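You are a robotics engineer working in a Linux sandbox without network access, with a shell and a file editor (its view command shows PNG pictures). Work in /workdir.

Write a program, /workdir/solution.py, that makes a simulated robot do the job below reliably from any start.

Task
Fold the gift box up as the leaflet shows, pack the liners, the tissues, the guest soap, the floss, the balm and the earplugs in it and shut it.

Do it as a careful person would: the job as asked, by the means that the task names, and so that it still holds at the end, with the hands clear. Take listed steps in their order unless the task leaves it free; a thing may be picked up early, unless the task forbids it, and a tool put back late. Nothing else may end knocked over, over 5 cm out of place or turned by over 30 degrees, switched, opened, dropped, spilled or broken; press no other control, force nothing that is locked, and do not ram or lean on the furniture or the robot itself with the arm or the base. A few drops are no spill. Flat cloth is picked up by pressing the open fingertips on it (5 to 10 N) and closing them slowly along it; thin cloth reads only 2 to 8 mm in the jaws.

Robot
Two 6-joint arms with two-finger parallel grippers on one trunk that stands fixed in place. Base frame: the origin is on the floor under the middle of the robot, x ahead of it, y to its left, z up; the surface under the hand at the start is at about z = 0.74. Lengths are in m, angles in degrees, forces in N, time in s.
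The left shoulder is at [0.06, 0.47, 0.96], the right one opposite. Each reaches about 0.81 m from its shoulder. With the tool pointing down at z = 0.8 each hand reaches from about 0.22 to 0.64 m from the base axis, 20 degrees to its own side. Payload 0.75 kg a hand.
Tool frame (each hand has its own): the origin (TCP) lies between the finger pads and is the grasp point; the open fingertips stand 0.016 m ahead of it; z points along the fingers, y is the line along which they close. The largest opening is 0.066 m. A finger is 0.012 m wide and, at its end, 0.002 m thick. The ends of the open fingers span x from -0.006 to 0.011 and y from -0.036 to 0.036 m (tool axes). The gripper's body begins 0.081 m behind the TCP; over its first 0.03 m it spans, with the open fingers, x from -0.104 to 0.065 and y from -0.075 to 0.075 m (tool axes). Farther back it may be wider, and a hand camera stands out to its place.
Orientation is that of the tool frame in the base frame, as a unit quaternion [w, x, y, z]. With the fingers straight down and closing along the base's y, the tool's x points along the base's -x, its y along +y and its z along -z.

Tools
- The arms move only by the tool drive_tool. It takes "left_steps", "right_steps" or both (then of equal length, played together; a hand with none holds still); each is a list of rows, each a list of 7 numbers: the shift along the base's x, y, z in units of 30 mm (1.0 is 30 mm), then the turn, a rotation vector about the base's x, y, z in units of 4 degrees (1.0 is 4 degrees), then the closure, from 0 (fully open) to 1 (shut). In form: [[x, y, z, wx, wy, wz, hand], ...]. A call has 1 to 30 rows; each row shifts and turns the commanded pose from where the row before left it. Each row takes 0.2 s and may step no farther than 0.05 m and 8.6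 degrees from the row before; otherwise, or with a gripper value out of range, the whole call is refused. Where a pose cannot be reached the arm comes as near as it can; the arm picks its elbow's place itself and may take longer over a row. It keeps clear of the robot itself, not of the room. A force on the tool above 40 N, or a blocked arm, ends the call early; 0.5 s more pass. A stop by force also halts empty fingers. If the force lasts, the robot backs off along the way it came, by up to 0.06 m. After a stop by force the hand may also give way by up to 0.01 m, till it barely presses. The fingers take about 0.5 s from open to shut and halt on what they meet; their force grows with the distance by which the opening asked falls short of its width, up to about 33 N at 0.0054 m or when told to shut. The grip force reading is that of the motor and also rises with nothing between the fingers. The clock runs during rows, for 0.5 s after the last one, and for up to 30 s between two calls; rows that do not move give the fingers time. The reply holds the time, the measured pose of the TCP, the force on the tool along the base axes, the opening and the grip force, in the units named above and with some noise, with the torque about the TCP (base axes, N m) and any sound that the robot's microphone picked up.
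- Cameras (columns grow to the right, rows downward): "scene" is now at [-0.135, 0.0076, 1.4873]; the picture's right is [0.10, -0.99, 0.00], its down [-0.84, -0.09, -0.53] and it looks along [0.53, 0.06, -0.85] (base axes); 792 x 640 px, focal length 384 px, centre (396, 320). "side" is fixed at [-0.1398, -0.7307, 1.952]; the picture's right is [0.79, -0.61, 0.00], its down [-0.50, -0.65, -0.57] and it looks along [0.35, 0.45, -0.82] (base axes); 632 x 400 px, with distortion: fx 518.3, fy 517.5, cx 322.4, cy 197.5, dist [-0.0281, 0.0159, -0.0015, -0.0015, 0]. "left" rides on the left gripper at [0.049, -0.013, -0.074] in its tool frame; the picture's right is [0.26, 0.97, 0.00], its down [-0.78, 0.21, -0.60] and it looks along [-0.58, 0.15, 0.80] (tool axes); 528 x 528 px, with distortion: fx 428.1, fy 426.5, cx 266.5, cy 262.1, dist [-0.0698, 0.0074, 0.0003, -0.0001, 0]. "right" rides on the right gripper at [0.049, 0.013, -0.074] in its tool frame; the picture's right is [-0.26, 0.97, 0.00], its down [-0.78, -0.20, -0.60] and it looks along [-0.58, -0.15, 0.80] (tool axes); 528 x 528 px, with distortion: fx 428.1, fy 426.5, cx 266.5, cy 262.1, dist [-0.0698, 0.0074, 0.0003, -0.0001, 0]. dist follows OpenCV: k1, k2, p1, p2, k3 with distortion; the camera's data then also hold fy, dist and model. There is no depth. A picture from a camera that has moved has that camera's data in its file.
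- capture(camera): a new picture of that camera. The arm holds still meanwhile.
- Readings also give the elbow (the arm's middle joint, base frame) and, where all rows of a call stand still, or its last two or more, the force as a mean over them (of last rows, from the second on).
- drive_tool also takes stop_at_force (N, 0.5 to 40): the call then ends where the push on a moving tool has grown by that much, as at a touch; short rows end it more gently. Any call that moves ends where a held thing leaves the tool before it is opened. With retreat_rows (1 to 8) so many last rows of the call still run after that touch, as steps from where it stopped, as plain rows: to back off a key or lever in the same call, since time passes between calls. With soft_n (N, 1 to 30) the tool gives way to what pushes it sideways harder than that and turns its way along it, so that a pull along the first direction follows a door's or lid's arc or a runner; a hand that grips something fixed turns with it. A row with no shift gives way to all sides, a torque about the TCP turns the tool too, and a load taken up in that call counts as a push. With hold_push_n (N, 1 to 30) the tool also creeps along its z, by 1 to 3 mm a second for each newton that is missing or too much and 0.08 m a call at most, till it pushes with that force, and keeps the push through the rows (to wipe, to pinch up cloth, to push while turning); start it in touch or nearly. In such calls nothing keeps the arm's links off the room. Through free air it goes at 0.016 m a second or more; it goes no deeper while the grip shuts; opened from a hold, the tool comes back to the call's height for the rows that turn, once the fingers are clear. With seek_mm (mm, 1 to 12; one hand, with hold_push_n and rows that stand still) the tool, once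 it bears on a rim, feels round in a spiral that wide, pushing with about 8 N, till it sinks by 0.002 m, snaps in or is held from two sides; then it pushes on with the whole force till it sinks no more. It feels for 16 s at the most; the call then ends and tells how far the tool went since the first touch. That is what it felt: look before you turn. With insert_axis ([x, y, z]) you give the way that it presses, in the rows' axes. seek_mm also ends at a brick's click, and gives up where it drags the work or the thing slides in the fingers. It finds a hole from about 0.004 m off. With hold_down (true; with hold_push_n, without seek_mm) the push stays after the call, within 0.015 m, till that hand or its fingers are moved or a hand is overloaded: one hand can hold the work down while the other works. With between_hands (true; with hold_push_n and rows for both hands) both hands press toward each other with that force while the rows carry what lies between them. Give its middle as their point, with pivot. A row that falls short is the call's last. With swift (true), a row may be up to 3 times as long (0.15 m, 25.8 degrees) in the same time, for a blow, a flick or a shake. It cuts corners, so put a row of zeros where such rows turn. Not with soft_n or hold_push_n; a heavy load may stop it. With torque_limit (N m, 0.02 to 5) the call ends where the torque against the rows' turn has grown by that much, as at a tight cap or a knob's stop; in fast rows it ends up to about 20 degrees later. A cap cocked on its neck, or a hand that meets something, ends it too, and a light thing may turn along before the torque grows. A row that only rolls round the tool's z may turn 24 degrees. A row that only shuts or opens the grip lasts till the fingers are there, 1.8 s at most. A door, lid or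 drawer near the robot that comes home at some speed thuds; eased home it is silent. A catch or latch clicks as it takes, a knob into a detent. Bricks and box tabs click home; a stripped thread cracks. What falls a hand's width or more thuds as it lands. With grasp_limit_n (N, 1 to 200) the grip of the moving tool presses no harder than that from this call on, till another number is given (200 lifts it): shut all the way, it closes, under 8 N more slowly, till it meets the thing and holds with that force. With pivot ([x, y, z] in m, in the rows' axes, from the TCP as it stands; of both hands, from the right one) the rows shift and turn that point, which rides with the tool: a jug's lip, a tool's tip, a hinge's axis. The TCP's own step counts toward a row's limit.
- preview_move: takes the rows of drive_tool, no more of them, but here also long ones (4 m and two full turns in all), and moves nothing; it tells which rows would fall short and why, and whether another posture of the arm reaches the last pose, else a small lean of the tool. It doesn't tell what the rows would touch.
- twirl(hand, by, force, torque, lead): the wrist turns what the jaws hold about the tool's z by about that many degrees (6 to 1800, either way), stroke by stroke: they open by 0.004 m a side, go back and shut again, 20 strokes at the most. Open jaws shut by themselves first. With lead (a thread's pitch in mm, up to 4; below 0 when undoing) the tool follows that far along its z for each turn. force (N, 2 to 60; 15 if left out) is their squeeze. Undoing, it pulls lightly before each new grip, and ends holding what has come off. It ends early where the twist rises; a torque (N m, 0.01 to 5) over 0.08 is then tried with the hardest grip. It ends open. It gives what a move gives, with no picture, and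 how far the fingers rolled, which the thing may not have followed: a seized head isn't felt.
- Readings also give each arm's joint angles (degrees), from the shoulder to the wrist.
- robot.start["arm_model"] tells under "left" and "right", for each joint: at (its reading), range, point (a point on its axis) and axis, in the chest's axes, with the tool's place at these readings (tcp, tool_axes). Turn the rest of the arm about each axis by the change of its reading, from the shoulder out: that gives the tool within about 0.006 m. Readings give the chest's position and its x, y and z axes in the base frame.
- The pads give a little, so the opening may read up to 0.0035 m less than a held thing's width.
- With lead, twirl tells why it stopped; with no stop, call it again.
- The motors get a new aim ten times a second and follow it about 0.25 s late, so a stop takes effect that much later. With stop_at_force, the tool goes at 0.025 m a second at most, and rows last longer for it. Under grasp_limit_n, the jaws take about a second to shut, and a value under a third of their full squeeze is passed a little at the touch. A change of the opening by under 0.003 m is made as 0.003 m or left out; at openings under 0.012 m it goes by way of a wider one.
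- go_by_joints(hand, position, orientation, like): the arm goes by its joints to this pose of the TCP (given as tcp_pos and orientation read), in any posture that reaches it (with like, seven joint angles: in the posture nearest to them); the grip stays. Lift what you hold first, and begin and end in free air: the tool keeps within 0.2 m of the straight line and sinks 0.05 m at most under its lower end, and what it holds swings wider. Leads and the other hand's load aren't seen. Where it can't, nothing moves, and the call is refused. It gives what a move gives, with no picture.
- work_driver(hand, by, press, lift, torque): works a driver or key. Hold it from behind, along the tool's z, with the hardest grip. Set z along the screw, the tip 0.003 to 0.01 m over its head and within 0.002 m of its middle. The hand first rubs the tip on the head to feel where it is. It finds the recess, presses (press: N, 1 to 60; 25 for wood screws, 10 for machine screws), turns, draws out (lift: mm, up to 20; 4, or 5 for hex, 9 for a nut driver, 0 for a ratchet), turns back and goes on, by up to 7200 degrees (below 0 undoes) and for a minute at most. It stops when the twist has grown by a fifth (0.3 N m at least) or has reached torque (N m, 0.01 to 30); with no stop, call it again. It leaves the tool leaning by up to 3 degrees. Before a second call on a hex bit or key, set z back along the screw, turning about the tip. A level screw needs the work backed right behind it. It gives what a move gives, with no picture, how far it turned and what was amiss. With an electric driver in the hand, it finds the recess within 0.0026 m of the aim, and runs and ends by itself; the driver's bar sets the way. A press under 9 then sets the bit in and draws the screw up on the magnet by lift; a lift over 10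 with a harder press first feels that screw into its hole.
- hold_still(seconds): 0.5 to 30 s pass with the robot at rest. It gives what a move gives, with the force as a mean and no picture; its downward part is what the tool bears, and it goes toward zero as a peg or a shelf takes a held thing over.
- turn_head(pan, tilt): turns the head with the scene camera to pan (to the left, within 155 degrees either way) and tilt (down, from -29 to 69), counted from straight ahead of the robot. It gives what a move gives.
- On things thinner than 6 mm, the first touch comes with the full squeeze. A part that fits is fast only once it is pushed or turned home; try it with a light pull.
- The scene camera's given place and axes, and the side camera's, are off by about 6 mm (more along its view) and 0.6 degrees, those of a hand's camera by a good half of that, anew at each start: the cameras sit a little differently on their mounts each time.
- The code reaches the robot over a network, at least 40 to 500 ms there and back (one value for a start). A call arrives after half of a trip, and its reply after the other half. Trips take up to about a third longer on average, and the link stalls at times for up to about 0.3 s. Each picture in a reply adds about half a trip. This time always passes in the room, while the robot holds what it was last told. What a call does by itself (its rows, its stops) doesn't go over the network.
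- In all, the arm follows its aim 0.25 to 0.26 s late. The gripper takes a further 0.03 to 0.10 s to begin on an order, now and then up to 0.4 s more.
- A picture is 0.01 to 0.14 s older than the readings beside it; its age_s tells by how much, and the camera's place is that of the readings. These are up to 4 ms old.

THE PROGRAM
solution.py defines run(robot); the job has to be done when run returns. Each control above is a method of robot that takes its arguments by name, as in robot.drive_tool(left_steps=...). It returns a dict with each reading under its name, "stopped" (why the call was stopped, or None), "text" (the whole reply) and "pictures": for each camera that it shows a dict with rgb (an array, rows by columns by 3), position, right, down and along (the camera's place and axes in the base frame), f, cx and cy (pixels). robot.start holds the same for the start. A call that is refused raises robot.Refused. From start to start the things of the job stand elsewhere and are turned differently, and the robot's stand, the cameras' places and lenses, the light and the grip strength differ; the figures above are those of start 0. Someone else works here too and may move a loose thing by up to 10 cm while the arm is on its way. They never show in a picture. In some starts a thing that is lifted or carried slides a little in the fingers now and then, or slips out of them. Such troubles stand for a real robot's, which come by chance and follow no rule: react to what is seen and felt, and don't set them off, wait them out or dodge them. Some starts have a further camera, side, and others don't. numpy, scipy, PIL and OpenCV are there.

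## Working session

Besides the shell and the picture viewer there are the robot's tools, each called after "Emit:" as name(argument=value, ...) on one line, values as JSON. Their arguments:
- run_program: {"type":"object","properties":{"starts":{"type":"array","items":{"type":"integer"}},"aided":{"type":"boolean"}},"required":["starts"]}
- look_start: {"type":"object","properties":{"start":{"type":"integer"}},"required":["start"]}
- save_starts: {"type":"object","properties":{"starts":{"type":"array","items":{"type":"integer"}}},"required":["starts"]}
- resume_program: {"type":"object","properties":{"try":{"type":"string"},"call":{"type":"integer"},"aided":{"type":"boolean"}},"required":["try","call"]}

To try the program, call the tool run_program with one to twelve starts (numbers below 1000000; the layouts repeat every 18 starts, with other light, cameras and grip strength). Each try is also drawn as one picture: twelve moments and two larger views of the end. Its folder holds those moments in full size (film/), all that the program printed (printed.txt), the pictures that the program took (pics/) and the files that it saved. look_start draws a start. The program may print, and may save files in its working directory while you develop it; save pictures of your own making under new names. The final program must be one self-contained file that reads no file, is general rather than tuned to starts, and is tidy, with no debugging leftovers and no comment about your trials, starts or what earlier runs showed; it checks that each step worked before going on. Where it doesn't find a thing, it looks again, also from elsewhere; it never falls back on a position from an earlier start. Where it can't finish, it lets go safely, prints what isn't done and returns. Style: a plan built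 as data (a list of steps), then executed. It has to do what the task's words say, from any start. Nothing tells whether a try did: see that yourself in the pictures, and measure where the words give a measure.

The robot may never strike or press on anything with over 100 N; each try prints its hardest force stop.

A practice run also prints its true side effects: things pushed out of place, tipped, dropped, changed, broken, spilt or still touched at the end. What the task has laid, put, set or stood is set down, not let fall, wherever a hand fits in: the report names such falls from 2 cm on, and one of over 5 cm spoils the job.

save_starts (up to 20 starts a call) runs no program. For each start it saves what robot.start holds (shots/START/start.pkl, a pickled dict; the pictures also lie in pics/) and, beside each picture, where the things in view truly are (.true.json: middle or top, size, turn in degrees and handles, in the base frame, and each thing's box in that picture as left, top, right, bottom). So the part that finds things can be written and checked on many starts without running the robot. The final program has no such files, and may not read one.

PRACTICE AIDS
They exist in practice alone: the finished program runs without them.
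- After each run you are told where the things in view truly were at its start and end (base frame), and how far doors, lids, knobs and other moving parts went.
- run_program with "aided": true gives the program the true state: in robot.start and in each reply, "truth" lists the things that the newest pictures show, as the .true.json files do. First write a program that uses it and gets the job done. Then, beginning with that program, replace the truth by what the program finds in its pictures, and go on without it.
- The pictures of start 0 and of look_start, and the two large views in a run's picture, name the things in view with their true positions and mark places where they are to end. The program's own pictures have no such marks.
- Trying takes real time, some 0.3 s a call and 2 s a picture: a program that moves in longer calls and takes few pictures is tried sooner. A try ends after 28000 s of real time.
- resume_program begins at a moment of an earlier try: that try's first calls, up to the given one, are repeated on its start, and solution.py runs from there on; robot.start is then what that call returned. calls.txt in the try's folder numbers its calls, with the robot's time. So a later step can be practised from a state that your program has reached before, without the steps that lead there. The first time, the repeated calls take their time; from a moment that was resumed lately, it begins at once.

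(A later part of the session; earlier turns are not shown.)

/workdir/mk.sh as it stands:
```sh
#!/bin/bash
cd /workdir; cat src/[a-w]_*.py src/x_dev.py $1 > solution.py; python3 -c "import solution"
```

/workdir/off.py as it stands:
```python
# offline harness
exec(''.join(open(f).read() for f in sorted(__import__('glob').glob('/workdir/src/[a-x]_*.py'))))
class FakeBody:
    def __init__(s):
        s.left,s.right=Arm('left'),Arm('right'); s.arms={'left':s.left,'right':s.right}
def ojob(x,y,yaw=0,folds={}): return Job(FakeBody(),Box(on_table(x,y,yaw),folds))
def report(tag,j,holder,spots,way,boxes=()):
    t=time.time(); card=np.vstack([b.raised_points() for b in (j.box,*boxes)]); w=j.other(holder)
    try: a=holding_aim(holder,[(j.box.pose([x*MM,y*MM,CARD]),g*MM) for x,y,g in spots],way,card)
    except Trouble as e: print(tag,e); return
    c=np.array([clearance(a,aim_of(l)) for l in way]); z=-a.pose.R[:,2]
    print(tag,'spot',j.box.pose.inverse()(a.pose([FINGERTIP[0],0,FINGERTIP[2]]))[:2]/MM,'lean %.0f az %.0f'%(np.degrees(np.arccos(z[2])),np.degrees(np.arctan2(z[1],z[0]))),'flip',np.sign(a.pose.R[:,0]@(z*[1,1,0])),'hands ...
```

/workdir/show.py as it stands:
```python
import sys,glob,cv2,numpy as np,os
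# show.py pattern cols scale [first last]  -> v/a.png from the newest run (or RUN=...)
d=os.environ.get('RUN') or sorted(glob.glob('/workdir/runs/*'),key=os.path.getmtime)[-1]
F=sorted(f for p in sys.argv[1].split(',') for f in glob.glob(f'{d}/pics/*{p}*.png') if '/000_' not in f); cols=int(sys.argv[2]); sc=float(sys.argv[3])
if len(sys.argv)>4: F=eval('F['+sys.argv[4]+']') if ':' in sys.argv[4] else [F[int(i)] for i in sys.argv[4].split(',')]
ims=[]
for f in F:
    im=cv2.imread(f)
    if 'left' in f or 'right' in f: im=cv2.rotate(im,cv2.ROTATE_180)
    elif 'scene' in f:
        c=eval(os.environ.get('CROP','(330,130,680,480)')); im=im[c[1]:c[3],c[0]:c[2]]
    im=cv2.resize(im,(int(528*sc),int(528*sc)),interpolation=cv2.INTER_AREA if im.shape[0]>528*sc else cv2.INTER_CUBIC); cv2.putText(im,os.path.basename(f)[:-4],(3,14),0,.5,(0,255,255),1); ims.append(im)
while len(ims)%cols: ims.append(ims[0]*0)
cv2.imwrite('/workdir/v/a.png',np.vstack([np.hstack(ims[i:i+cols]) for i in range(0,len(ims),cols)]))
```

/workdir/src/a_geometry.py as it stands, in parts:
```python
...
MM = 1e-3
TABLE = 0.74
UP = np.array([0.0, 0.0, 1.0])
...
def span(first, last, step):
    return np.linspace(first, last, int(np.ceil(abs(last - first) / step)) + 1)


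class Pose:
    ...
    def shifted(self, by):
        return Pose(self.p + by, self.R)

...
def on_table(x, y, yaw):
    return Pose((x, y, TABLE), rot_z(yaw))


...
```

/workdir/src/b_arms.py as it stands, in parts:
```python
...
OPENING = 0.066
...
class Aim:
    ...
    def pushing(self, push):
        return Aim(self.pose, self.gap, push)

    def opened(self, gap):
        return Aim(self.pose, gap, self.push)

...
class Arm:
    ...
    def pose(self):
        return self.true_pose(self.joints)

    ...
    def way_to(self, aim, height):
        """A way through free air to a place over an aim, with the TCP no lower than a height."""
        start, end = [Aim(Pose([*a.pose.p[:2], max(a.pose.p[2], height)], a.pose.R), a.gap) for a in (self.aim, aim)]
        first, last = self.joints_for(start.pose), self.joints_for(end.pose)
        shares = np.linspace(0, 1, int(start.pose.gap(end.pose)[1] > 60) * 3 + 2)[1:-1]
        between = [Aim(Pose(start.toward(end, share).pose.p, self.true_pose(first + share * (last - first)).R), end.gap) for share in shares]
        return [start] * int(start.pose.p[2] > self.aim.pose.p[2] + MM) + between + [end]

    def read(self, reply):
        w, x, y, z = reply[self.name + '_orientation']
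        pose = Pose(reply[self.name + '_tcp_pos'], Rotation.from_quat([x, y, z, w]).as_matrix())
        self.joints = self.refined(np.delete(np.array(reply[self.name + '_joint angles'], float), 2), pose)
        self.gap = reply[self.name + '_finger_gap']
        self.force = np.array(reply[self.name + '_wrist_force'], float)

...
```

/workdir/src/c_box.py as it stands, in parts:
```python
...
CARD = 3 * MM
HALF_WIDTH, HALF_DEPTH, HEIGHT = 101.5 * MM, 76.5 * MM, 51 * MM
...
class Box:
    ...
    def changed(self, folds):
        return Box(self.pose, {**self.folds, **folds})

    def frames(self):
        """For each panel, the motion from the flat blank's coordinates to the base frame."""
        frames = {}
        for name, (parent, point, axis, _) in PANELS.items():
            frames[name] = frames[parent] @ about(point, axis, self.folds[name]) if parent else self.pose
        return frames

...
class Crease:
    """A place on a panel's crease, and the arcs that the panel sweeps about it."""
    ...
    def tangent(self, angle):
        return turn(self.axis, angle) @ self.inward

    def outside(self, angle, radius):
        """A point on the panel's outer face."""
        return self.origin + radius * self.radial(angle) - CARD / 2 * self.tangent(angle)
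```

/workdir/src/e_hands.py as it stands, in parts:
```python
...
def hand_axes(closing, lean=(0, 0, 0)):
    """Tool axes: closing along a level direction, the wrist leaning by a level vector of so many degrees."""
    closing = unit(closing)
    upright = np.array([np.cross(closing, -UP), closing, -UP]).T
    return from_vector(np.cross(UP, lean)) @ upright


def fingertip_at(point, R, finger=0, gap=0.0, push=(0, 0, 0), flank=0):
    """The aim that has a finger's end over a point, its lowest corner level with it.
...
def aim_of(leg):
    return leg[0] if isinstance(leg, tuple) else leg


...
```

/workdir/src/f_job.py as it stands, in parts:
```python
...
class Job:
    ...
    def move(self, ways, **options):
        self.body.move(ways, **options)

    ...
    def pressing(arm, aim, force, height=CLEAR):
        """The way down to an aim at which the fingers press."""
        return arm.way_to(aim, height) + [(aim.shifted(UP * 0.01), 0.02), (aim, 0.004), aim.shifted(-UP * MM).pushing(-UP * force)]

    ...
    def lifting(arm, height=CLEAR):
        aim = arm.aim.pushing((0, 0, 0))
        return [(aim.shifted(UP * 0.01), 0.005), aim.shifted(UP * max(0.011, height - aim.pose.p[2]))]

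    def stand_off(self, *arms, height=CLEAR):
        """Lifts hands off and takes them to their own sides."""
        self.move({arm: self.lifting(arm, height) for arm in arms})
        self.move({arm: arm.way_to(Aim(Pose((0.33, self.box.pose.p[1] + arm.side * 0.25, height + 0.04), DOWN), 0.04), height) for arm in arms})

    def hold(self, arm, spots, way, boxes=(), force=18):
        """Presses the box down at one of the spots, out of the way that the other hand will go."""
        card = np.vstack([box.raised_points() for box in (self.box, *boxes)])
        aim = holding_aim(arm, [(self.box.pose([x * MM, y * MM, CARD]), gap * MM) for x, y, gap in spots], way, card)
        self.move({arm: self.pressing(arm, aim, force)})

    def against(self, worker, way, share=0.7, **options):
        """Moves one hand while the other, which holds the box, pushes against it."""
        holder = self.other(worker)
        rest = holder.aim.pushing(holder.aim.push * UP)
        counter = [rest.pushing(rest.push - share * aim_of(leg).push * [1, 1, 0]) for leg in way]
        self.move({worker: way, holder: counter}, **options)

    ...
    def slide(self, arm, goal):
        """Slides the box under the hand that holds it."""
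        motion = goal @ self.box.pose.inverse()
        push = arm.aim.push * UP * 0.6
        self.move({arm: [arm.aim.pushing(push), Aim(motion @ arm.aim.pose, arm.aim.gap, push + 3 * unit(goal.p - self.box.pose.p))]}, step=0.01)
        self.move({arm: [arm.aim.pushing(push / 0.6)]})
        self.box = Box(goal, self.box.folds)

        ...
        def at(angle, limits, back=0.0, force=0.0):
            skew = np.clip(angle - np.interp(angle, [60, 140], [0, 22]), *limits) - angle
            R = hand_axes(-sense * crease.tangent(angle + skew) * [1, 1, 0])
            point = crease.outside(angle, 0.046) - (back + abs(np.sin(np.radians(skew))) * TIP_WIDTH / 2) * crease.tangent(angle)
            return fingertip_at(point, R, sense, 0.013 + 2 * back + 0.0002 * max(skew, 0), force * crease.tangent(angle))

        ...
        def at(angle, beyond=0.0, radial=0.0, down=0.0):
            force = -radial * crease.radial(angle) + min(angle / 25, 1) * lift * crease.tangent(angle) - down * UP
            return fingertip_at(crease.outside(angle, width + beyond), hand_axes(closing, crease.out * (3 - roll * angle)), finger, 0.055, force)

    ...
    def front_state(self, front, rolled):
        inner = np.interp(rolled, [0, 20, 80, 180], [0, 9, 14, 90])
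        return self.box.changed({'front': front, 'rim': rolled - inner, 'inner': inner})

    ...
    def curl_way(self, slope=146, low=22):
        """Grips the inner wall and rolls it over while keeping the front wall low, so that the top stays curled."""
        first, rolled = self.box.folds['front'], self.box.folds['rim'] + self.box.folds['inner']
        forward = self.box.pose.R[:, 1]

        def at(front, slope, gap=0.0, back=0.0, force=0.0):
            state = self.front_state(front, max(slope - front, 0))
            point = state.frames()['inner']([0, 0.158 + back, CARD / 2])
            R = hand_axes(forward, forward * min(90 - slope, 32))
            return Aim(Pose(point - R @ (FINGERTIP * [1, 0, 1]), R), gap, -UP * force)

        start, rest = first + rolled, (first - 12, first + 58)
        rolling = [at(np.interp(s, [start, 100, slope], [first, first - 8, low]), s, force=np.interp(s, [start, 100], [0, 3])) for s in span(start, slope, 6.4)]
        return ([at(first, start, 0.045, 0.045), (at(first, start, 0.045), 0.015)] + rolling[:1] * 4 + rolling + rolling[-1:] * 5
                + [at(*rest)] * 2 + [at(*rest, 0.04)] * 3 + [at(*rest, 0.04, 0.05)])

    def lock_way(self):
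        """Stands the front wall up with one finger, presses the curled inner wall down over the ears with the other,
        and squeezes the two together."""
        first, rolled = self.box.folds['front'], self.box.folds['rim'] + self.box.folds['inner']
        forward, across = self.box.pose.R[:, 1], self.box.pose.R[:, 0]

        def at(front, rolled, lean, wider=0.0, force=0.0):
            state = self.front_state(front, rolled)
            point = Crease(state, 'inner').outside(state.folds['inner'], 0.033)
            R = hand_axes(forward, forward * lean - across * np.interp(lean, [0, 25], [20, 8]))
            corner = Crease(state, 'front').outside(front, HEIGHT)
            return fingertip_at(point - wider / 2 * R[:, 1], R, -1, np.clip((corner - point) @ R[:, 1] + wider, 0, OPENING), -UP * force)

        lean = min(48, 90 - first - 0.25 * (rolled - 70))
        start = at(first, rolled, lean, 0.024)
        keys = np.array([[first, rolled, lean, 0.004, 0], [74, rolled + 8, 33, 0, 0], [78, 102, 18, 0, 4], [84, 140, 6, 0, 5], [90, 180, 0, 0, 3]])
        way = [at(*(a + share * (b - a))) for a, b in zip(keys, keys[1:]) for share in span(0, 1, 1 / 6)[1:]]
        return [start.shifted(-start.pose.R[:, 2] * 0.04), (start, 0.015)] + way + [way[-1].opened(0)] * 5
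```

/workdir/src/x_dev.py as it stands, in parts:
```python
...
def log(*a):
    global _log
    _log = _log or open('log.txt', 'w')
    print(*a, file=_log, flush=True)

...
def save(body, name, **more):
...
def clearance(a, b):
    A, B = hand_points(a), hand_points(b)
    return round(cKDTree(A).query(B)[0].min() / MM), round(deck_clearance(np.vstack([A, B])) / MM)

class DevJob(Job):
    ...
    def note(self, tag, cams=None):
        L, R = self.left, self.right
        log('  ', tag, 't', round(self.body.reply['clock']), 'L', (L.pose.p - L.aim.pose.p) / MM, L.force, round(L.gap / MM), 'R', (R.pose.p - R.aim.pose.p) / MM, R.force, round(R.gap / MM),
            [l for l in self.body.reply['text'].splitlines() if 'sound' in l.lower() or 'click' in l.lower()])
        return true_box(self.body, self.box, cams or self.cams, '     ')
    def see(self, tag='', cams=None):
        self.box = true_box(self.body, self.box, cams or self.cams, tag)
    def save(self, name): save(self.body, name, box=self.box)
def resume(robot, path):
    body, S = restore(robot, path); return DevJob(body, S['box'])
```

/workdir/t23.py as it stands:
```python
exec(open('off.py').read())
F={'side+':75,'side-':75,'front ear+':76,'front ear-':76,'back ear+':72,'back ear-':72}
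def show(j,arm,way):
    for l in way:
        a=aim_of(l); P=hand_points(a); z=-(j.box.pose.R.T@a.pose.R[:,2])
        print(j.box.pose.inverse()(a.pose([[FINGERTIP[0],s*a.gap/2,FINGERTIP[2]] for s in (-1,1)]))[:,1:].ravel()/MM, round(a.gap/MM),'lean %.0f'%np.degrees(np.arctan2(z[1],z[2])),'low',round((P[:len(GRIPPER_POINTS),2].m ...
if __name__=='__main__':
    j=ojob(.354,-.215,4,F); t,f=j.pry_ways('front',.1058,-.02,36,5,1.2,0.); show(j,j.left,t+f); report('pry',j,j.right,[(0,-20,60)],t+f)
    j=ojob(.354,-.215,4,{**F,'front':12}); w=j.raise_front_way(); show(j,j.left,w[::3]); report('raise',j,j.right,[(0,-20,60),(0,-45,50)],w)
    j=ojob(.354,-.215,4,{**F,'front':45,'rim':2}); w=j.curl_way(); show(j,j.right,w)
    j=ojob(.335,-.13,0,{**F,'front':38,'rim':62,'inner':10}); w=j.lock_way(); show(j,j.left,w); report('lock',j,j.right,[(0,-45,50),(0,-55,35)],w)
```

View /workdir/v/a.png

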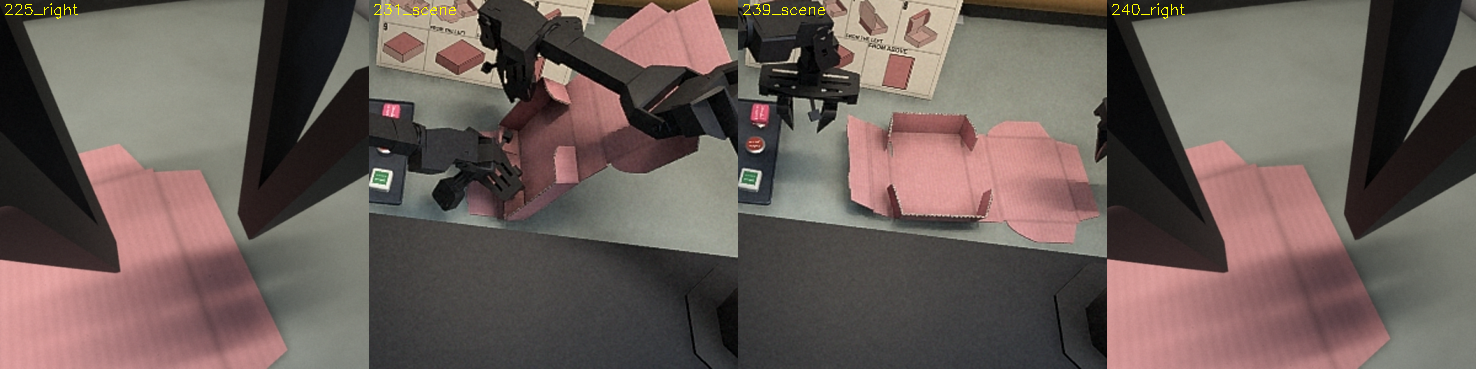

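```bash
cd /workdir; sed -i 's/Pose((0.33, self.box.pose.p\[1\] + arm.side \* 0.25, height + 0.04), DOWN)/Pose((0.33, -0.12 + arm.side * 0.36, height + 0.04), DOWN)/' src/f_job.py
cat > exp.py <<'E'
def run(robot):
    j=resume(robot,'032_start16/tilt'); L,R=j.left,j.right
    j.cams=('scene',); j.stand_off(L)
    w=j.curl_way(); j.move({R:R.way_to(aim_of(w[0]),TABLE+.09)}); j.move({R:w[:14]}); j.note('gripped'); j.move({R:w[14:-6]}); j.note('curled'); j.move({R:w[-6:]}); j.stand_off(R,height=TABLE+.14); j.see('curl',('scene','right')); j.save('curl')
    j.hold(R,[(0,-45,50),(0,-55,35)],[L.aim]); j.slide(R,on_table(.335,-.13,0)); j.see('C'); j.save('C')
E
./mk.sh exp.py
cat > t24.py <<'E'
exec(open('t23.py').read().split("if __name__")[0])
j=ojob(.358,-.215,5.4,{**F,'front':32,'rim':1}); w=j.curl_way(); show(j,j.right,w[:4])
E
python3 t24.py
```

```text
[164.   81.5 202.2  57.7] 45 lean 32 low 113 deck 96 False [ 63.7  75.6  11.4 -18.7 119.7  52.9]
[126.3  57.  164.4  33.2] 45 lean 32 low 88 deck 96 True [ 61.8  62.5  42.4 -17.5 102.1  56.8]
[145.4  45.1 145.4  45.1] 0 lean 32 low 88 deck 96 True [ 61.8  62.5  42.4 -17.5 102.1  56.8]
[145.4  45.1 145.4  45.1] 0 lean 32 low 88 deck 96 True [ 61.8  62.5  42.4 -17.5 102.1  56.8]
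```

```bash
cd /workdir; python3 - <<'E'
s=open('src/f_job.py').read()
s=s.replace("point = state.frames()['inner']([0, 0.158 + back, CARD / 2])\n            R = hand_axes(forward, forward * min(90 - slope, 32))","point = state.frames()['inner']([-0.015, 0.158 + back, CARD / 2])\n            R = hand_axes(forward, forward * min(90 - slope, 28))")
s=s.replace("[at(first, start, 0.045, 0.045), (at(first, start, 0.045), 0.015)]","[at(first, start, 0.064).shifted(UP * 0.04), (at(first, start, 0.064), 0.015)]")
open('src/f_job.py','w').write(s)
E
python3 t24.py; ./mk.sh exp.py
```

```text
[117.1 100.1 173.6  70.1] 64 lean 28 low 136 deck 94 True [ 62.3  52.7  52.4 -15.1  98.7  57.8]
[117.1  60.1 173.6  30.1] 64 lean 28 low 96 deck 82 True [ 62.3  56.1  53.8 -14.9  94.1  59. ]
[145.4  45.1 145.4  45.1] 0 lean 28 low 96 deck 82 True [ 62.3  56.1  53.8 -14.9  94.1  59. ]
[145.4  45.1 145.4  45.1] 0 lean 28 low 96 deck 82 True [ 62.3  56.1  53.8 -14.9  94.1  59. ]
```

Emit:
resume_program(try="032_start16", call=197, aided=true)

```text
start 16: the program ran to its end; ended at 544 s after 16 calls; force stops 0; side effects: care box is still touched; picture: runs/033_start16/film.png
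truly, at the start (base frame, m): gift box middle [0.339, -0.138, 0.741], turned -178.0 degrees; liners middle [0.446, 0.136, 0.757], turned -178.0 degrees; gift box inside top [0.339, -0.139, 0.743], turned -178.0 degrees; tissues middle [0.365, 0.212, 0.757], turned -174.0 degrees; guest soap middle [0.444, 0.214, 0.754], turned 178.0 degrees; floss middle [0.29, 0.132, 0.752], turned 87.0 degrees; balm middle [0.368, 0.134, 0.753], turned 102.0 degrees; earplugs middle [0.288, 0.21, 0.756], turned -176.0 degrees; gift box front wall middle [0.336, -0.036, 0.741], turned to -0.0 degrees (shut 90.0, open 0.0); gift box wall top middle [0.336, -0.008, 0.741], turned to -0.0 degrees (shut 90.0, open 0.0); gift box inner wall middle [0.335, 0.02, 0.741], turned to -0.0 degrees (shut 90.0, open 0.0); gift box left front ear middle [0.463, -0.032, 0.741], turned to -0.0 degrees (shut 90.0, open 0.0); goods tray middle [0.367, 0.173, 0.746], turned 92.0 degrees; gift box right front ear middle [0.21, -0.039, 0.741], turned to -0.0 degrees (shut 90.0, open 0.0); gift box left side middle [0.466, -0.134, 0.741], turned to 0.0 degrees (shut 90.0, open 0.0); gift box right side middle [0.213, -0.141, 0.741], turned to 0.0 degrees (shut 90.0, open 0.0)
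truly, at the end (base frame, m): gift box middle [0.337, -0.137, 0.741], turned -174.0 degrees; liners middle [0.446, 0.136, 0.757], turned -178.0 degrees; gift box inside top [0.337, -0.139, 0.743], turned -174.0 degrees; tissues middle [0.365, 0.212, 0.757], turned -174.0 degrees; guest soap middle [0.444, 0.214, 0.754], turned 178.0 degrees; floss middle [0.29, 0.132, 0.752], turned 87.0 degrees; balm middle [0.368, 0.134, 0.753], turned 102.0 degrees; earplugs middle [0.288, 0.21, 0.756], turned -176.0 degrees; gift box back wall middle [0.347, -0.239, 0.741], turned to 0.1 degrees (shut 90.0, open 0.0); gift box left back ear middle [0.425, -0.209, 0.772], turned to 77.0 degrees (shut 90.0, open 0.0); gift box right back ear middle [0.263, -0.228, 0.773], turned to 70.5 degrees (shut 90.0, open 0.0); gift box right side middle [0.229, -0.148, 0.766], turned to 74.0 degrees (shut 90.0, open 0.0); gift box left side middle [0.444, -0.127, 0.766], turned to 77.6 degrees (shut 90.0, open 0.0); gift box front wall middle [0.328, -0.04, 0.754], turned to 30.6 degrees (shut 90.0, open 0.0); gift box left front ear middle [0.408, -0.051, 0.772], turned to 77.6 degrees (shut 90.0, open 0.0); gift box right front ear middle [0.248, -0.064, 0.773], turned to 74.0 degrees (shut 90.0, open 0.0)
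truly, parts that move: gift box front wall turns from 90 (shut) to 0 (open) degrees: -0 at the start, -0 to 68.3 on the way, 30.6 at the end; gift box wall top turns from 90 (shut) to 0 (open) degrees: -0 at the start, -0 to 13.9 on the way, 1.3 at the end; gift box inner wall turns from 90 (shut) to 0 (open) degrees: -0 at the start, -0 to 109.4 on the way, 58.2 at the end; gift box left front ear turns from 90 (shut) to 0 (open) degrees: -0 at the start, -0 to 87.7 on the way, 77.6 at the end; gift box right front ear turns from 90 (shut) to 0 (open) degrees: -0 at the start, -0 to 113.1 on the way, 74 at the end; gift box left side turns from 90 (shut) to 0 (open) degrees: 0 at the start, 0 to 88.7 on the way, 77.6 at the end; gift box right side turns from 90 (shut) to 0 (open) degrees: 0 at the start, 0 to 74 on the way, 74 at the end; gift box lid flap turns from 90 (shut) to 0 (open) degrees: 0.4 at the start, 0.1 to 0.4 on the way, 0.1 at the end
```

```bash
cd /workdir; ./lg; CROP='(360,150,660,450)' python3 show.py scene,right 4 0.7 1:
```

```text
   gripped t 522 L [-1.1  1.   0.1] [ 5.7 -4.9 -1.8] 40 R [2.3 1.4 7.7] [ 6.5 12.4  1.2] 2 []
      call 202 box [ 361.7 -216.6] 6.1 tilt 0 {'inner': 26.8, 'rim': 13.9, 'front': 34.6, 'front ear-': 74.1, 'front ear+': 78.2, 'side-': 72.8, 'side+': 78.0}
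   curled t 526 L [-1.   1.3  0.5] [ 5.  -4.3 -2. ] 40 R [ 1.7 -0.1  1.9] [1.  2.6 7.3] 2 []
      call 204 box [ 360.2 -220.3] 6.6 tilt 0 {'inner': 109.4, 'front': 26.0, 'rim': 10.6, 'front ear-': 80.8, 'side-': 73.9, 'side+': 78.0, 'back ear-': 70.9}
curl call 209 box [ 360.  -222.7] 6.3 tilt 0 {'back ear-': 70.8, 'back ear+': 77.3}
saved curl at call 209
C call 213 box [ 337.2 -137.4] 5.6 tilt 0 {'back ear+': 77.0, 'back ear-': 70.5, 'side-': 74.0, 'side+': 77.6, 'front': 30.6, 'front ear+': 77.6, 'front ear-': 74.0}
saved C at call 213
```

View /workdir/v/a.png

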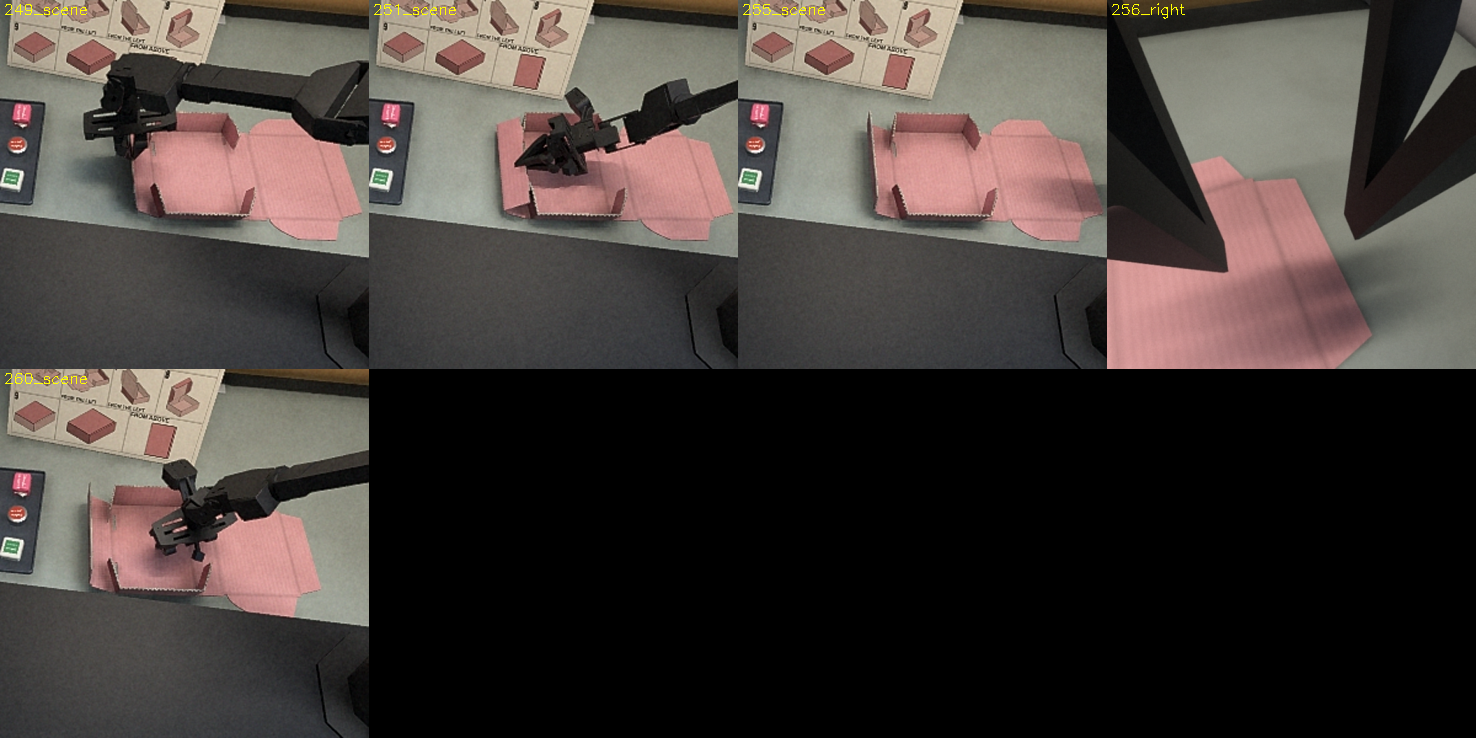

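```bash
cd /workdir; python3 - <<'E'
s=open('src/f_job.py').read()
s=s.replace("inner = np.interp(rolled, [0, 20, 80, 180], [0, 9, 14, 90])","inner = np.interp(rolled, [0, 60, 130, 180], [0, 58, 115, 90])")
s=s.replace("""[[first, rolled, lean, 0.004, 0], [74, rolled + 8, 33, 0, 0], [78, 102, 18, 0, 4]""","""[[first, rolled, lean, 0.004, 0], [70, rolled + 20, 36, 0, 1], [76, 104, 20, 0, 4]""")
open('src/f_job.py','w').write(s)
E
cat > exp.py <<'E'
def run(robot):
    j=resume(robot,'033_start16/C'); L,R=j.left,j.right
    j.cams=('scene',); j.box=j.box.changed({'inner':58,'rim':1})
    w=j.lock_way()
    j.move({R:j.lifting(R,TABLE+.03)}); j.move({R:j.pressing(R,fingertip_at(j.box.pose([0,-.045,CARD]),hand_axes(j.box.pose.R[:,0],-j.box.pose.R[:,1]*28),gap=.04),18,TABLE+.03)})
    j.move({L:L.way_to(aim_of(w[0]),TABLE+.1)})
    j.against(L,w[:8]); j.note('70')
    j.against(L,w[8:14]); j.note('104')
    j.against(L,w[14:20]); j.note('140')
    j.against(L,w[20:26]); j.note('180')
    j.against(L,w[26:]); j.note('pinch'); log(j.body.reply['text'])
    a=L.aim.opened(.04).pushing((0,0,0))
    j.move({L:[a]*4+[a.shifted(UP*.08)]}); j.see('end',('scene','left')); j.save('locked')
E
./mk.sh exp.py
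cat > t24.py <<'E'
exec(open('t23.py').read().split("if __name__")[0])
j=ojob(.337,-.137,5.6,{**F,'front':31,'rim':1,'inner':58}); w=j.lock_way(); show(j,j.left,w[::2])
a=fingertip_at(j.box.pose([0,-.045,CARD]),hand_axes(j.box.pose.R[:,0],-j.box.pose.R[:,1]*28),gap=.04); print([clearance(a,aim_of(l))[0] for l in w])
E
python3 t24.py
```

```text
[148.2  99.8 180.3  64.3] 48 lean 48 low 88 deck 61 True [ 52.9  25.1 118.4 120.6  19.2 -56.4]
[116.1  70.9 137.5  48.8] 31 lean 46 low 70 deck 64 True [ 55.5  32.2 108.9 113.8  15.1 -47.7]
[ 96.6  76.3 122.6  53. ] 35 lean 42 low 83 deck 68 True [ 57.4  33.1 102.6  76.4  11.3  -9. ]
[ 77.1  76.1 106.   53.6] 37 lean 38 low 92 deck 71 True [59.1 35.5 95.3 37.2 13.8 31.2]
[65.3 71.8 95.7 51.8] 36 lean 34 low 98 deck 73 True [60.5 38.  88.6 17.  20.3 51.9]
[60.8 66.9 92.6 50.1] 36 lean 28 low 105 deck 74 True [61.6 40.3 82.5  7.  28.3 61.8]
[57.4 61.8 89.9 48.2] 35 lean 23 low 105 deck 73 True [63.  42.9 76.4 -0.3 36.2 68.8]
[54.8 55.3 87.  45.1] 34 lean 18 low 102 deck 71 True [64.7 45.9 70.5 -7.  43.2 74.6]
[53.7 47.7 84.1 40.7] 31 lean 13 low 97 deck 67 True [ 66.3  49.3  64.5 -11.7  50.   78.1]
[54.  40.5 82.1 36.5] 28 lean 9 low 92 deck 63 True [ 67.7  53.1  58.  -15.4  57.1  80.3]
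[55.5 33.4 80.5 31.3] 25 lean 5 low 85 deck 59 True [ 68.6  56.2  53.  -17.6  62.1  81.3]
[59.4 27.  79.2 26. ] 20 lean 3 low 79 deck 56 True [ 69.1  58.2  50.4 -19.   64.7  81.9]
[65.1 22.1 78.3 21.9] 13 lean 1 low 75 deck 53 True [ 69.6  59.8  48.1 -20.3  67.2  82.3]
[73.2 20.4 73.2 20.4] 0 lean 0 low 73 deck 51 True [ 69.8  60.5  47.1 -20.9  68.5  82.5]
[73.2 20.4 73.2 20.4] 0 lean 0 low 73 deck 51 True [ 69.8  60.5  47.1 -20.9  68.5  82.5]
[73.2 20.4 73.2 20.4] 0 lean 0 low 73 deck 51 True [ 69.8  60.5  47.1 -20.9  68.5  82.5]
[173, 147, 145, 135, 125, 115, 106, 97, 94, 91, 88, 85, 82, 78, 74, 68, 61, 55, 48, 41, 38, 35, 32, 30, 28, 27, 27, 27, 27, 27, 27]
```

Emit:
resume_program(try="033_start16", call=213, aided=true)

```text
start 16: the program ran to its end; ended at 574 s after 16 calls; force stops 0; side effects: care box is still touched; picture: runs/034_start16/film.png
truly, at the start (base frame, m): gift box middle [0.339, -0.138, 0.741], turned -178.0 degrees; liners middle [0.446, 0.136, 0.757], turned -178.0 degrees; gift box inside top [0.339, -0.139, 0.743], turned -178.0 degrees; tissues middle [0.365, 0.212, 0.757], turned -174.0 degrees; guest soap middle [0.444, 0.214, 0.754], turned 178.0 degrees; floss middle [0.29, 0.132, 0.752], turned 87.0 degrees; balm middle [0.368, 0.134, 0.753], turned 102.0 degrees; earplugs middle [0.288, 0.21, 0.756], turned -176.0 degrees; gift box front wall middle [0.336, -0.036, 0.741], turned to -0.0 degrees (shut 90.0, open 0.0); gift box wall top middle [0.336, -0.008, 0.741], turned to -0.0 degrees (shut 90.0, open 0.0); gift box inner wall middle [0.335, 0.02, 0.741], turned to -0.0 degrees (shut 90.0, open 0.0); gift box left front ear middle [0.463, -0.032, 0.741], turned to -0.0 degrees (shut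 90.0, open 0.0); goods tray middle [0.367, 0.173, 0.746], turned 92.0 degrees; gift box right front ear middle [0.21, -0.039, 0.741], turned to -0.0 degrees (shut 90.0, open 0.0); gift box left side middle [0.466, -0.134, 0.741], turned to 0.0 degrees (shut 90.0, open 0.0); gift box right side middle [0.213, -0.141, 0.741], turned to 0.0 degrees (shut 90.0, open 0.0)
truly, at the end (base frame, m): gift box middle [0.338, -0.137, 0.741], turned -174.0 degrees; gift box inside top [0.338, -0.138, 0.743], turned -174.0 degrees; tissues middle [0.365, 0.212, 0.757], turned -174.0 degrees; guest soap middle [0.444, 0.214, 0.754], turned 178.0 degrees; floss middle [0.29, 0.132, 0.752], turned 87.0 degrees; balm middle [0.368, 0.134, 0.753], turned 102.0 degrees; earplugs middle [0.288, 0.21, 0.756], turned -176.0 degrees; gift box back wall middle [0.348, -0.238, 0.741], turned to 0.1 degrees (shut 90.0, open 0.0); gift box inner wall middle [0.327, -0.027, 0.806], turned to 58.4 degrees (shut 90.0, open 0.0); gift box left back ear middle [0.427, -0.208, 0.772], turned to 77.0 degrees (shut 90.0, open 0.0); gift box right back ear middle [0.264, -0.227, 0.772], turned to 70.5 degrees (shut 90.0, open 0.0); gift box wall top middle [0.327, -0.023, 0.779], turned to 1.5 degrees (shut 90.0, open 0.0); gift box front wall middle [0.329, -0.043, 0.759], turned to 44.9 degrees (shut 90.0, open 0.0); gift box left front ear middle [0.41, -0.05, 0.773], turned to 78.5 degrees (shut 90.0, open 0.0); gift box left side middle [0.445, -0.126, 0.766], turned to 75.5 degrees (shut 90.0, open 0.0); gift box right front ear middle [0.25, -0.064, 0.773], turned to 74.9 degrees (shut 90.0, open 0.0)
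truly, parts that move: gift box front wall turns from 90 (shut) to 0 (open) degrees: -0 at the start, -0 to 83.7 on the way, 44.9 at the end; gift box wall top turns from 90 (shut) to 0 (open) degrees: -0 at the start, -0 to 13.9 on the way, 1.5 at the end; gift box inner wall turns from 90 (shut) to 0 (open) degrees: -0 at the start, -0 to 109.4 on the way, 58.4 at the end; gift box left front ear turns from 90 (shut) to 0 (open) degrees: -0 at the start, -0 to 82.4 on the way, 78.5 at the end; gift box right front ear turns from 90 (shut) to 0 (open) degrees: -0 at the start, -0 to 90.6 on the way, 74.9 at the end; gift box left side turns from 90 (shut) to 0 (open) degrees: 0 at the start, 0 to 78.1 on the way, 75.5 at the end; gift box right side turns from 90 (shut) to 0 (open) degrees: 0 at the start, 0 to 74 on the way, 74 at the end; gift box lid flap turns from 90 (shut) to 0 (open) degrees: 0.1 at the start, 0.1 to 0.1 on the way, 0.1 at the end
```

```bash
cd /workdir; ./lg; CROP='(330,180,580,430)' python3 show.py scene,left 4 0.7 1:
```

```text
   70 t 557 L [-0.  -2.2 10.3] [-9.5 14.7 13.7] 36 R [ 2.9 -1.2  0.5] [-4.9 -4.  19.1] 40 []
      call 218 box [ 337.2 -136.8] 5.6 tilt 0 {'inner': 59.4, 'rim': 3.4, 'front': 67.9, 'back ear+': 77.0, 'back ear-': 70.5, 'front ear-': 80.9, 'side+': 75.2}
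   104 t 559 L [ 0.7 -5.1 16.7] [-7.8 14.7 16.8] 36 R [ 3.  -1.2  0.4] [-4.5 -3.6 20.4] 40 []
      call 220 box [ 337.4 -136.8] 5.8 tilt 0 {'inner': 66.7, 'rim': 3.4, 'front': 76.7, 'back ear+': 77.0, 'back ear-': 70.5, 'front ear-': 84.5, 'side+': 74.7}
   140 t 562 L [  1.7 -10.8  30.7] [-6.  10.5 22.5] 32 R [ 3.1 -1.2  0.4] [-4.7 -4.6 21. ] 40 []
      call 222 box [ 337.8 -136.9] 5.8 tilt 0 {'inner': 71.8, 'rim': 3.6, 'front': 83.5, 'back ear+': 77.0, 'back ear-': 70.5, 'front ear-': 90.5, 'side+': 74.7}
   180 t 564 L [  2.1 -16.2  44.5] [-10.1  17.5  27.9] 28 R [ 2.9 -1.   0.2] [-4.1 -4.  20. ] 40 []
      call 224 box [ 337.8 -136.8] 5.8 tilt 0 {'inner': 77.8, 'rim': 3.9, 'front': 81.0, 'back ear+': 77.0, 'back ear-': 70.5, 'front ear-': 88.3, 'side+': 74.7}
   pinch t 571 L [  2.7 -14.8  43.9] [-7.4 10.5 32.9] 28 R [ 3.2 -1.2  0.2] [-2.4 -4.7 19.8] 40 []
      call 226 box [ 337.8 -136.9] 5.8 tilt 0 {'inner': 79.1, 'rim': 5.3, 'front': 78.9, 'back ear+': 77.0, 'back ear-': 70.5, 'front ear-': 86.4, 'side+': 74.7}
clock: 571.0
left_tcp_pos: [0.331, -0.0746, 0.8205]
left_orientation: [0.149, -0.073, 0.985, -0.038]
left_wrist_force: [-7.4, 10.5, 32.9]
left_mean force: [-8.24, 12.93, 30.67]
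left_moment: [0.8, 0.01, -0.06]
left_finger_gap: 0.0281
left_grasp_force: 33.4
left_joint angles: [68.4, 56.0, 0.0, 47.1, -16.2, 68.3, 81.7]
left_elbow: [0.1641, 0.208, 1.0789]
right_tcp_pos: [0.3518, -0.2031, 0.7579]
right_orientation: [-0.157, 0.639, 0.732, 0.175]
right_wrist_force: [-2.4, -4.7, 19.8]
right_mean force: [-3.86, -4.21, 19.93]
right_moment: [0.1, 0.27, 0.16]
right_finger_gap: 0.0398
right_grasp_force: 0.0
right_joint angles: [30.9, 28.1, 0.0, 122.4, 59.1, 27.5, 60.2]
right_elbow: [0.2261, -0.3699, 1.197]
left joints allow a turn about the tool's z of: [250.0, -90.0]
right joints allow a turn about the tool's z of: [110.0, -230.0]
chest position: [-0.0006, 0.0004, 0.96]
chest axes: [[1.0, 0.0, 0.0008], [0.0, 1.0, -0.0002], [-0.0008, 0.0002, 1.0]]
head pan, tilt: [7.7, 62.0]
end call 229 box [ 338.  -136.8] 5.6 tilt 0 {'inner': 58.4, 'back ear+': 77.0, 'back ear-': 70.5, 'rim': 1.5, 'front': 44.9, 'side+': 75.5, 'front ear-': 74.9, 'front ear+': 78.5}
saved locked at call 229
```

View /workdir/v/a.png

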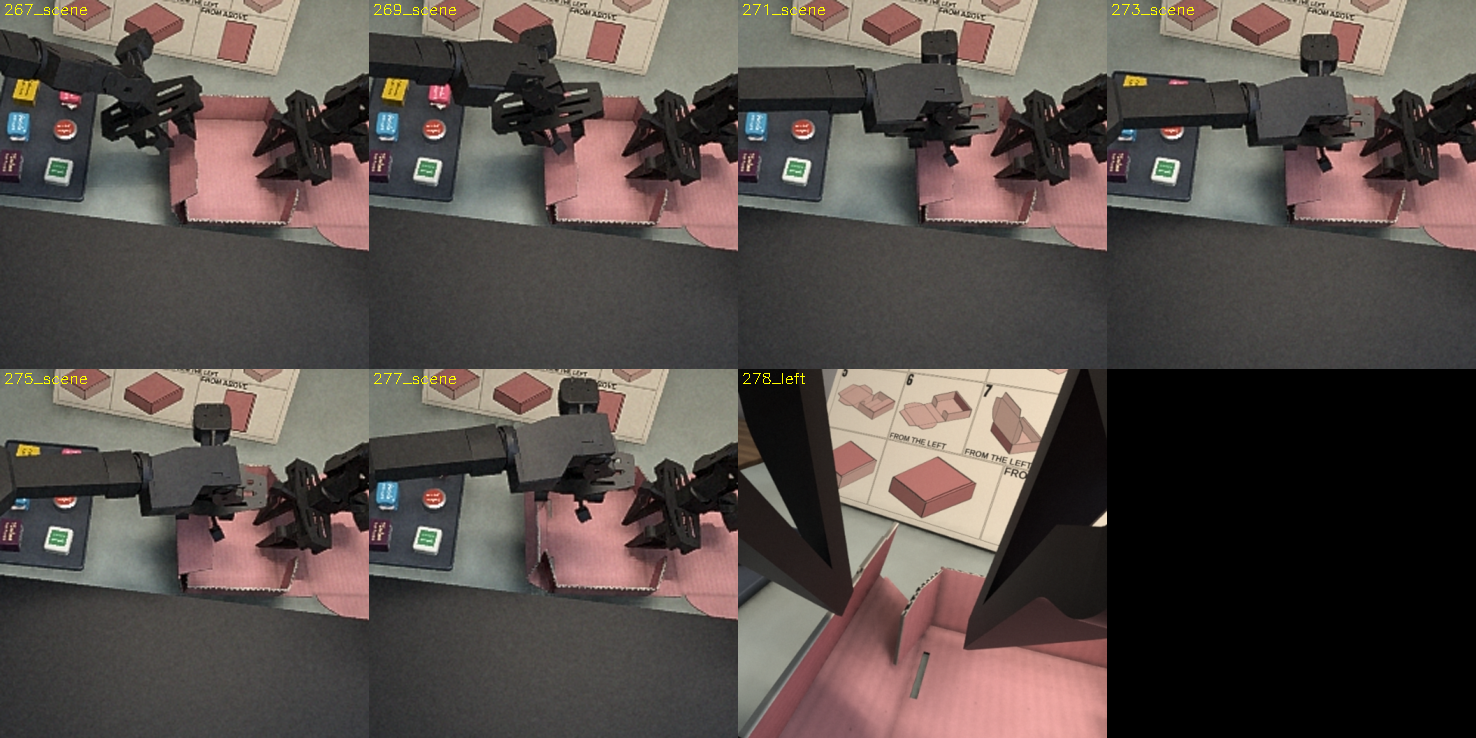

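```bash
cd /workdir; python3 - <<'E'
s=open('src/f_job.py').read()
i=s.index('    def lock_way')
s=s[:i]+'''    def lock_way(self):
        """Leans the curled inner wall over with one finger, stands the front wall up with the other, presses the
        inner wall down over the ears, and squeezes the two walls together."""
        first, rolled = self.box.folds['front'], self.box.folds['rim'] + self.box.folds['inner']
        forward, across = self.box.pose.R[:, 1], self.box.pose.R[:, 0]

        def at(front, rolled, radius, wider, force):
            state, slope = self.front_state(front, rolled), front + rolled
            crease, inner = Crease(state, 'inner'), state.folds['inner']
            point = crease.outside(inner, radius * MM)
            lean = np.interp(slope, [147, 185, 230, 270], [50, 17, 6, 0])
            R = hand_axes(forward, forward * lean - across * np.interp(lean, [0, 25], [20, 8]))
            corners = np.array([Crease(state, 'front').outside(front, HEIGHT), crease.outside(inner, 0)])
            gap = np.clip(((corners - point) @ R[:, 1]).max() + wider * MM, 0, OPENING)
            return fingertip_at(point, R, -1, gap, force * crease.tangent(inner))

        keys = np.array([[first, rolled, 38, 25, 0], [52, 94, 40, 12, 1.5], [58, 90, 41, 0, 1], [82, 76, 41, 0, 1],
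                         [85, 102, 38, 0, 5], [87, 140, 35, 0, 5], [90, 180, 33, 0, 4]])
        way = [at(*(a + share * (b - a))) for a, b in zip(keys, keys[1:]) for share in span(0, 1, 1 / 6)[1:]]
        start = at(*keys[0]).shifted(forward * 0.012)
        return [start.shifted(UP * 0.03), (start, 0.015)] + way + [way[-1].opened(0)] * 5
'''
open('src/f_job.py','w').write(s)
E
cat > exp.py <<'E'
def run(robot):
    j=resume(robot,'033_start16/C'); L,R=j.left,j.right
    j.cams=('scene',); j.box=j.box.changed({'inner':58,'rim':1})
    w=j.lock_way()
    j.move({R:j.lifting(R,TABLE+.03)}); j.move({R:j.pressing(R,fingertip_at(j.box.pose([0,-.045,CARD]),hand_axes(j.box.pose.R[:,0],-j.box.pose.R[:,1]*28),gap=.04),18,TABLE+.03)})
    j.move({L:L.way_to(aim_of(w[0]),TABLE+.1)})
    j.against(L,w[:8]); j.note('52,94')
    j.against(L,w[8:20]); j.note('82,76')
    j.against(L,w[20:26]); j.note('85,102')
    j.against(L,w[26:32]); j.note('87,140')
    j.against(L,w[32:38]); j.note('180')
    j.against(L,w[38:]); j.note('pinch'); log(j.body.reply['text'][-300:])
    a=L.aim.opened(.04).pushing((0,0,0))
    j.move({L:[a]*4+[a.shifted(UP*.08)]}); j.see('end',('scene','left')); j.save('locked')
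E
./mk.sh exp.py; python3 t24.py
```

```text
[138.6  99.5 173.3  58.3] 54 lean 50 low 81 deck 65 True [ 52.3  27.2 117.  124.3  21.5 -60.4]
[118.4  72.6 154.5  29.7] 56 lean 50 low 53 deck 60 True [ 53.9  33.4 112.7 130.8  22.  -65.9]
[101.7  75.3 139.3  30.6] 58 lean 50 low 55 deck 61 True [ 55.   34.6 109.3 128.5  20.1 -62.5]
[ 85.7  73.4 122.2  30.1] 57 lean 50 low 54 deck 63 True [ 56.2  36.5 105.6 126.3  18.4 -59.2]
[ 77.3  71.5 111.1  31.3] 53 lean 50 low 53 deck 64 True [ 56.8  37.5 103.4 124.5  17.4 -56.8]
[ 75.2  72.4 106.6  35.1] 49 lean 50 low 56 deck 64 True [ 57.   37.5 102.6 123.1  16.9 -55.1]
[ 73.   73.3 102.5  39. ] 45 lean 50 low 59 deck 65 True [ 57.4  37.4 101.7 119.2  15.7 -51. ]
[67.8 74.6 97.2 42.4] 44 lean 48 low 65 deck 67 True [ 58.   37.5  99.5 107.6  13.3 -39. ]
[59.4 75.6 90.6 44.8] 44 lean 45 low 73 deck 69 True [ 58.9  37.9  95.9  81.2  11.1 -12.1]
[50.8 75.6 83.6 46.3] 44 lean 42 low 80 deck 72 True [59.8 38.9 91.9 51.8 11.8 17.8]
[45.  71.9 80.  46.3] 43 lean 36 low 90 deck 74 True [60.9 40.3 86.1 21.8 18.1 47.9]
[43.1 65.3 80.1 45.8] 42 lean 28 low 102 deck 75 True [62.3 43.  77.7  5.9 30.4 63.6]
[42.4 59.  80.3 45.7] 40 lean 20 low 104 deck 73 True [64.5 46.7 68.9 -4.9 42.5 73.1]
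[43.1 51.7 79.2 42.2] 37 lean 15 low 100 deck 69 True [65.9 49.6 63.6 -9.8 48.9 76.8]
[45.8 44.  78.3 37.4] 33 lean 12 low 94 deck 66 True [ 66.9  51.9  59.9 -12.7  53.2  78.8]
[49.5 37.4 78.  33.3] 29 lean 9 low 89 deck 63 True [ 67.8  54.3  56.1 -15.3  57.7  80.2]
[53.2 31.1 77.9 28.8] 25 lean 6 low 83 deck 59 True [ 68.6  56.8  52.4 -17.4  61.8  81.2]
[58.4 25.6 77.7 24.5] 19 lean 3 low 78 deck 56 True [ 69.1  58.5  50.1 -18.8  64.5  81.8]
[64.9 21.7 77.8 21.5] 13 lean 1 low 74 deck 53 True [ 69.6  59.9  48.1 -20.2  67.1  82.3]
[73.2 20.4 73.2 20.4] 0 lean 0 low 73 deck 51 True [ 69.8  60.5  47.1 -20.9  68.5  82.5]
[73.2 20.4 73.2 20.4] 0 lean 0 low 73 deck 51 True [ 69.8  60.5  47.1 -20.9  68.5  82.5]
[73.2 20.4 73.2 20.4] 0 lean 0 low 73 deck 51 True [ 69.8  60.5  47.1 -20.9  68.5  82.5]
[164, 167, 147, 138, 130, 122, 115, 108, 107, 106, 105, 104, 103, 101, 97, 93, 89, 85, 81, 77, 75, 73, 71, 68, 64, 60, 58, 55, 50, 47, 42, 39, 36, 33, 31, 29, 28, 27, 27, 27, 27, 27, 27]
```

Emit:
resume_program(try="033_start16", call=213, aided=true)

```text
start 16: the program ran to its end; ended at 572 s after 18 calls; force stops 0; side effects: care box is still touched; picture: runs/035_start16/film.png
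truly, at the start (base frame, m): gift box middle [0.339, -0.138, 0.741], turned -178.0 degrees; liners middle [0.446, 0.136, 0.757], turned -178.0 degrees; gift box inside top [0.339, -0.139, 0.743], turned -178.0 degrees; tissues middle [0.365, 0.212, 0.757], turned -174.0 degrees; guest soap middle [0.444, 0.214, 0.754], turned 178.0 degrees; floss middle [0.29, 0.132, 0.752], turned 87.0 degrees; balm middle [0.368, 0.134, 0.753], turned 102.0 degrees; earplugs middle [0.288, 0.21, 0.756], turned -176.0 degrees; gift box front wall middle [0.336, -0.036, 0.741], turned to -0.0 degrees (shut 90.0, open 0.0); gift box wall top middle [0.336, -0.008, 0.741], turned to -0.0 degrees (shut 90.0, open 0.0); gift box inner wall middle [0.335, 0.02, 0.741], turned to -0.0 degrees (shut 90.0, open 0.0); gift box left front ear middle [0.463, -0.032, 0.741], turned to -0.0 degrees (shut 90.0, open 0.0); goods tray middle [0.367, 0.173, 0.746], turned 92.0 degrees; gift box right front ear middle [0.21, -0.039, 0.741], turned to -0.0 degrees (shut 90.0, open 0.0); gift box left side middle [0.466, -0.134, 0.741], turned to 0.0 degrees (shut 90.0, open 0.0); gift box right side middle [0.213, -0.141, 0.741], turned to 0.0 degrees (shut 90.0, open 0.0)
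truly, at the end (base frame, m): gift box middle [0.338, -0.138, 0.741], turned -174.0 degrees; gift box inside top [0.338, -0.139, 0.743], turned -174.0 degrees; tissues middle [0.365, 0.212, 0.757], turned -174.0 degrees; floss middle [0.29, 0.132, 0.752], turned 87.0 degrees; balm middle [0.368, 0.134, 0.753], turned 102.0 degrees; earplugs middle [0.288, 0.21, 0.756], turned -176.0 degrees; gift box back wall middle [0.348, -0.239, 0.742], turned to 0.3 degrees (shut 90.0, open 0.0); gift box inner wall middle [0.329, -0.043, 0.811], turned to 58.6 degrees (shut 90.0, open 0.0); gift box left back ear middle [0.429, -0.209, 0.774], turned to 77.0 degrees (shut 90.0, open 0.0); gift box right back ear middle [0.261, -0.228, 0.774], turned to 70.5 degrees (shut 90.0, open 0.0); gift box front wall middle [0.329, -0.048, 0.763], turned to 57.7 degrees (shut 90.0, open 0.0); gift box left front ear middle [0.412, -0.052, 0.774], turned to 81.4 degrees (shut 90.0, open 0.0); gift box left side middle [0.447, -0.127, 0.765], turned to 71.6 degrees (shut 90.0, open 0.0); gift box right front ear middle [0.248, -0.069, 0.775], turned to 82.0 degrees (shut 90.0, open 0.0); gift box right side middle [0.229, -0.148, 0.765], turned to 70.7 degrees (shut 90.0, open 0.0); gift box lid middle [0.357, -0.335, 0.742], turned to -0.3 degrees (shut 90.0, open 0.0)
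truly, parts that move: gift box front wall turns from 90 (shut) to 0 (open) degrees: -0 at the start, -0 to 103.7 on the way, 57.7 at the end; gift box wall top turns from 90 (shut) to 0 (open) degrees: -0 at the start, -0 to 8.7 on the way, 1.5 at the end; gift box inner wall turns from 90 (shut) to 0 (open) degrees: -0 at the start, -0 to 83.2 on the way, 58.6 at the end; gift box left front ear turns from 90 (shut) to 0 (open) degrees: -0 at the start, -0 to 145.5 on the way, 81.4 at the end; gift box right front ear turns from 90 (shut) to 0 (open) degrees: -0 at the start, -0 to 145.5 on the way, 82 at the end; gift box left side turns from 90 (shut) to 0 (open) degrees: 0 at the start, 0 to 77.6 on the way, 71.6 at the end; gift box right side turns from 90 (shut) to 0 (open) degrees: 0 at the start, 0 to 74 on the way, 70.7 at the end; gift box back wall turns from 90 (shut) to 0 (open) degrees: 0.1 at the start, 0 to 0.3 on the way, 0.3 at the end
```

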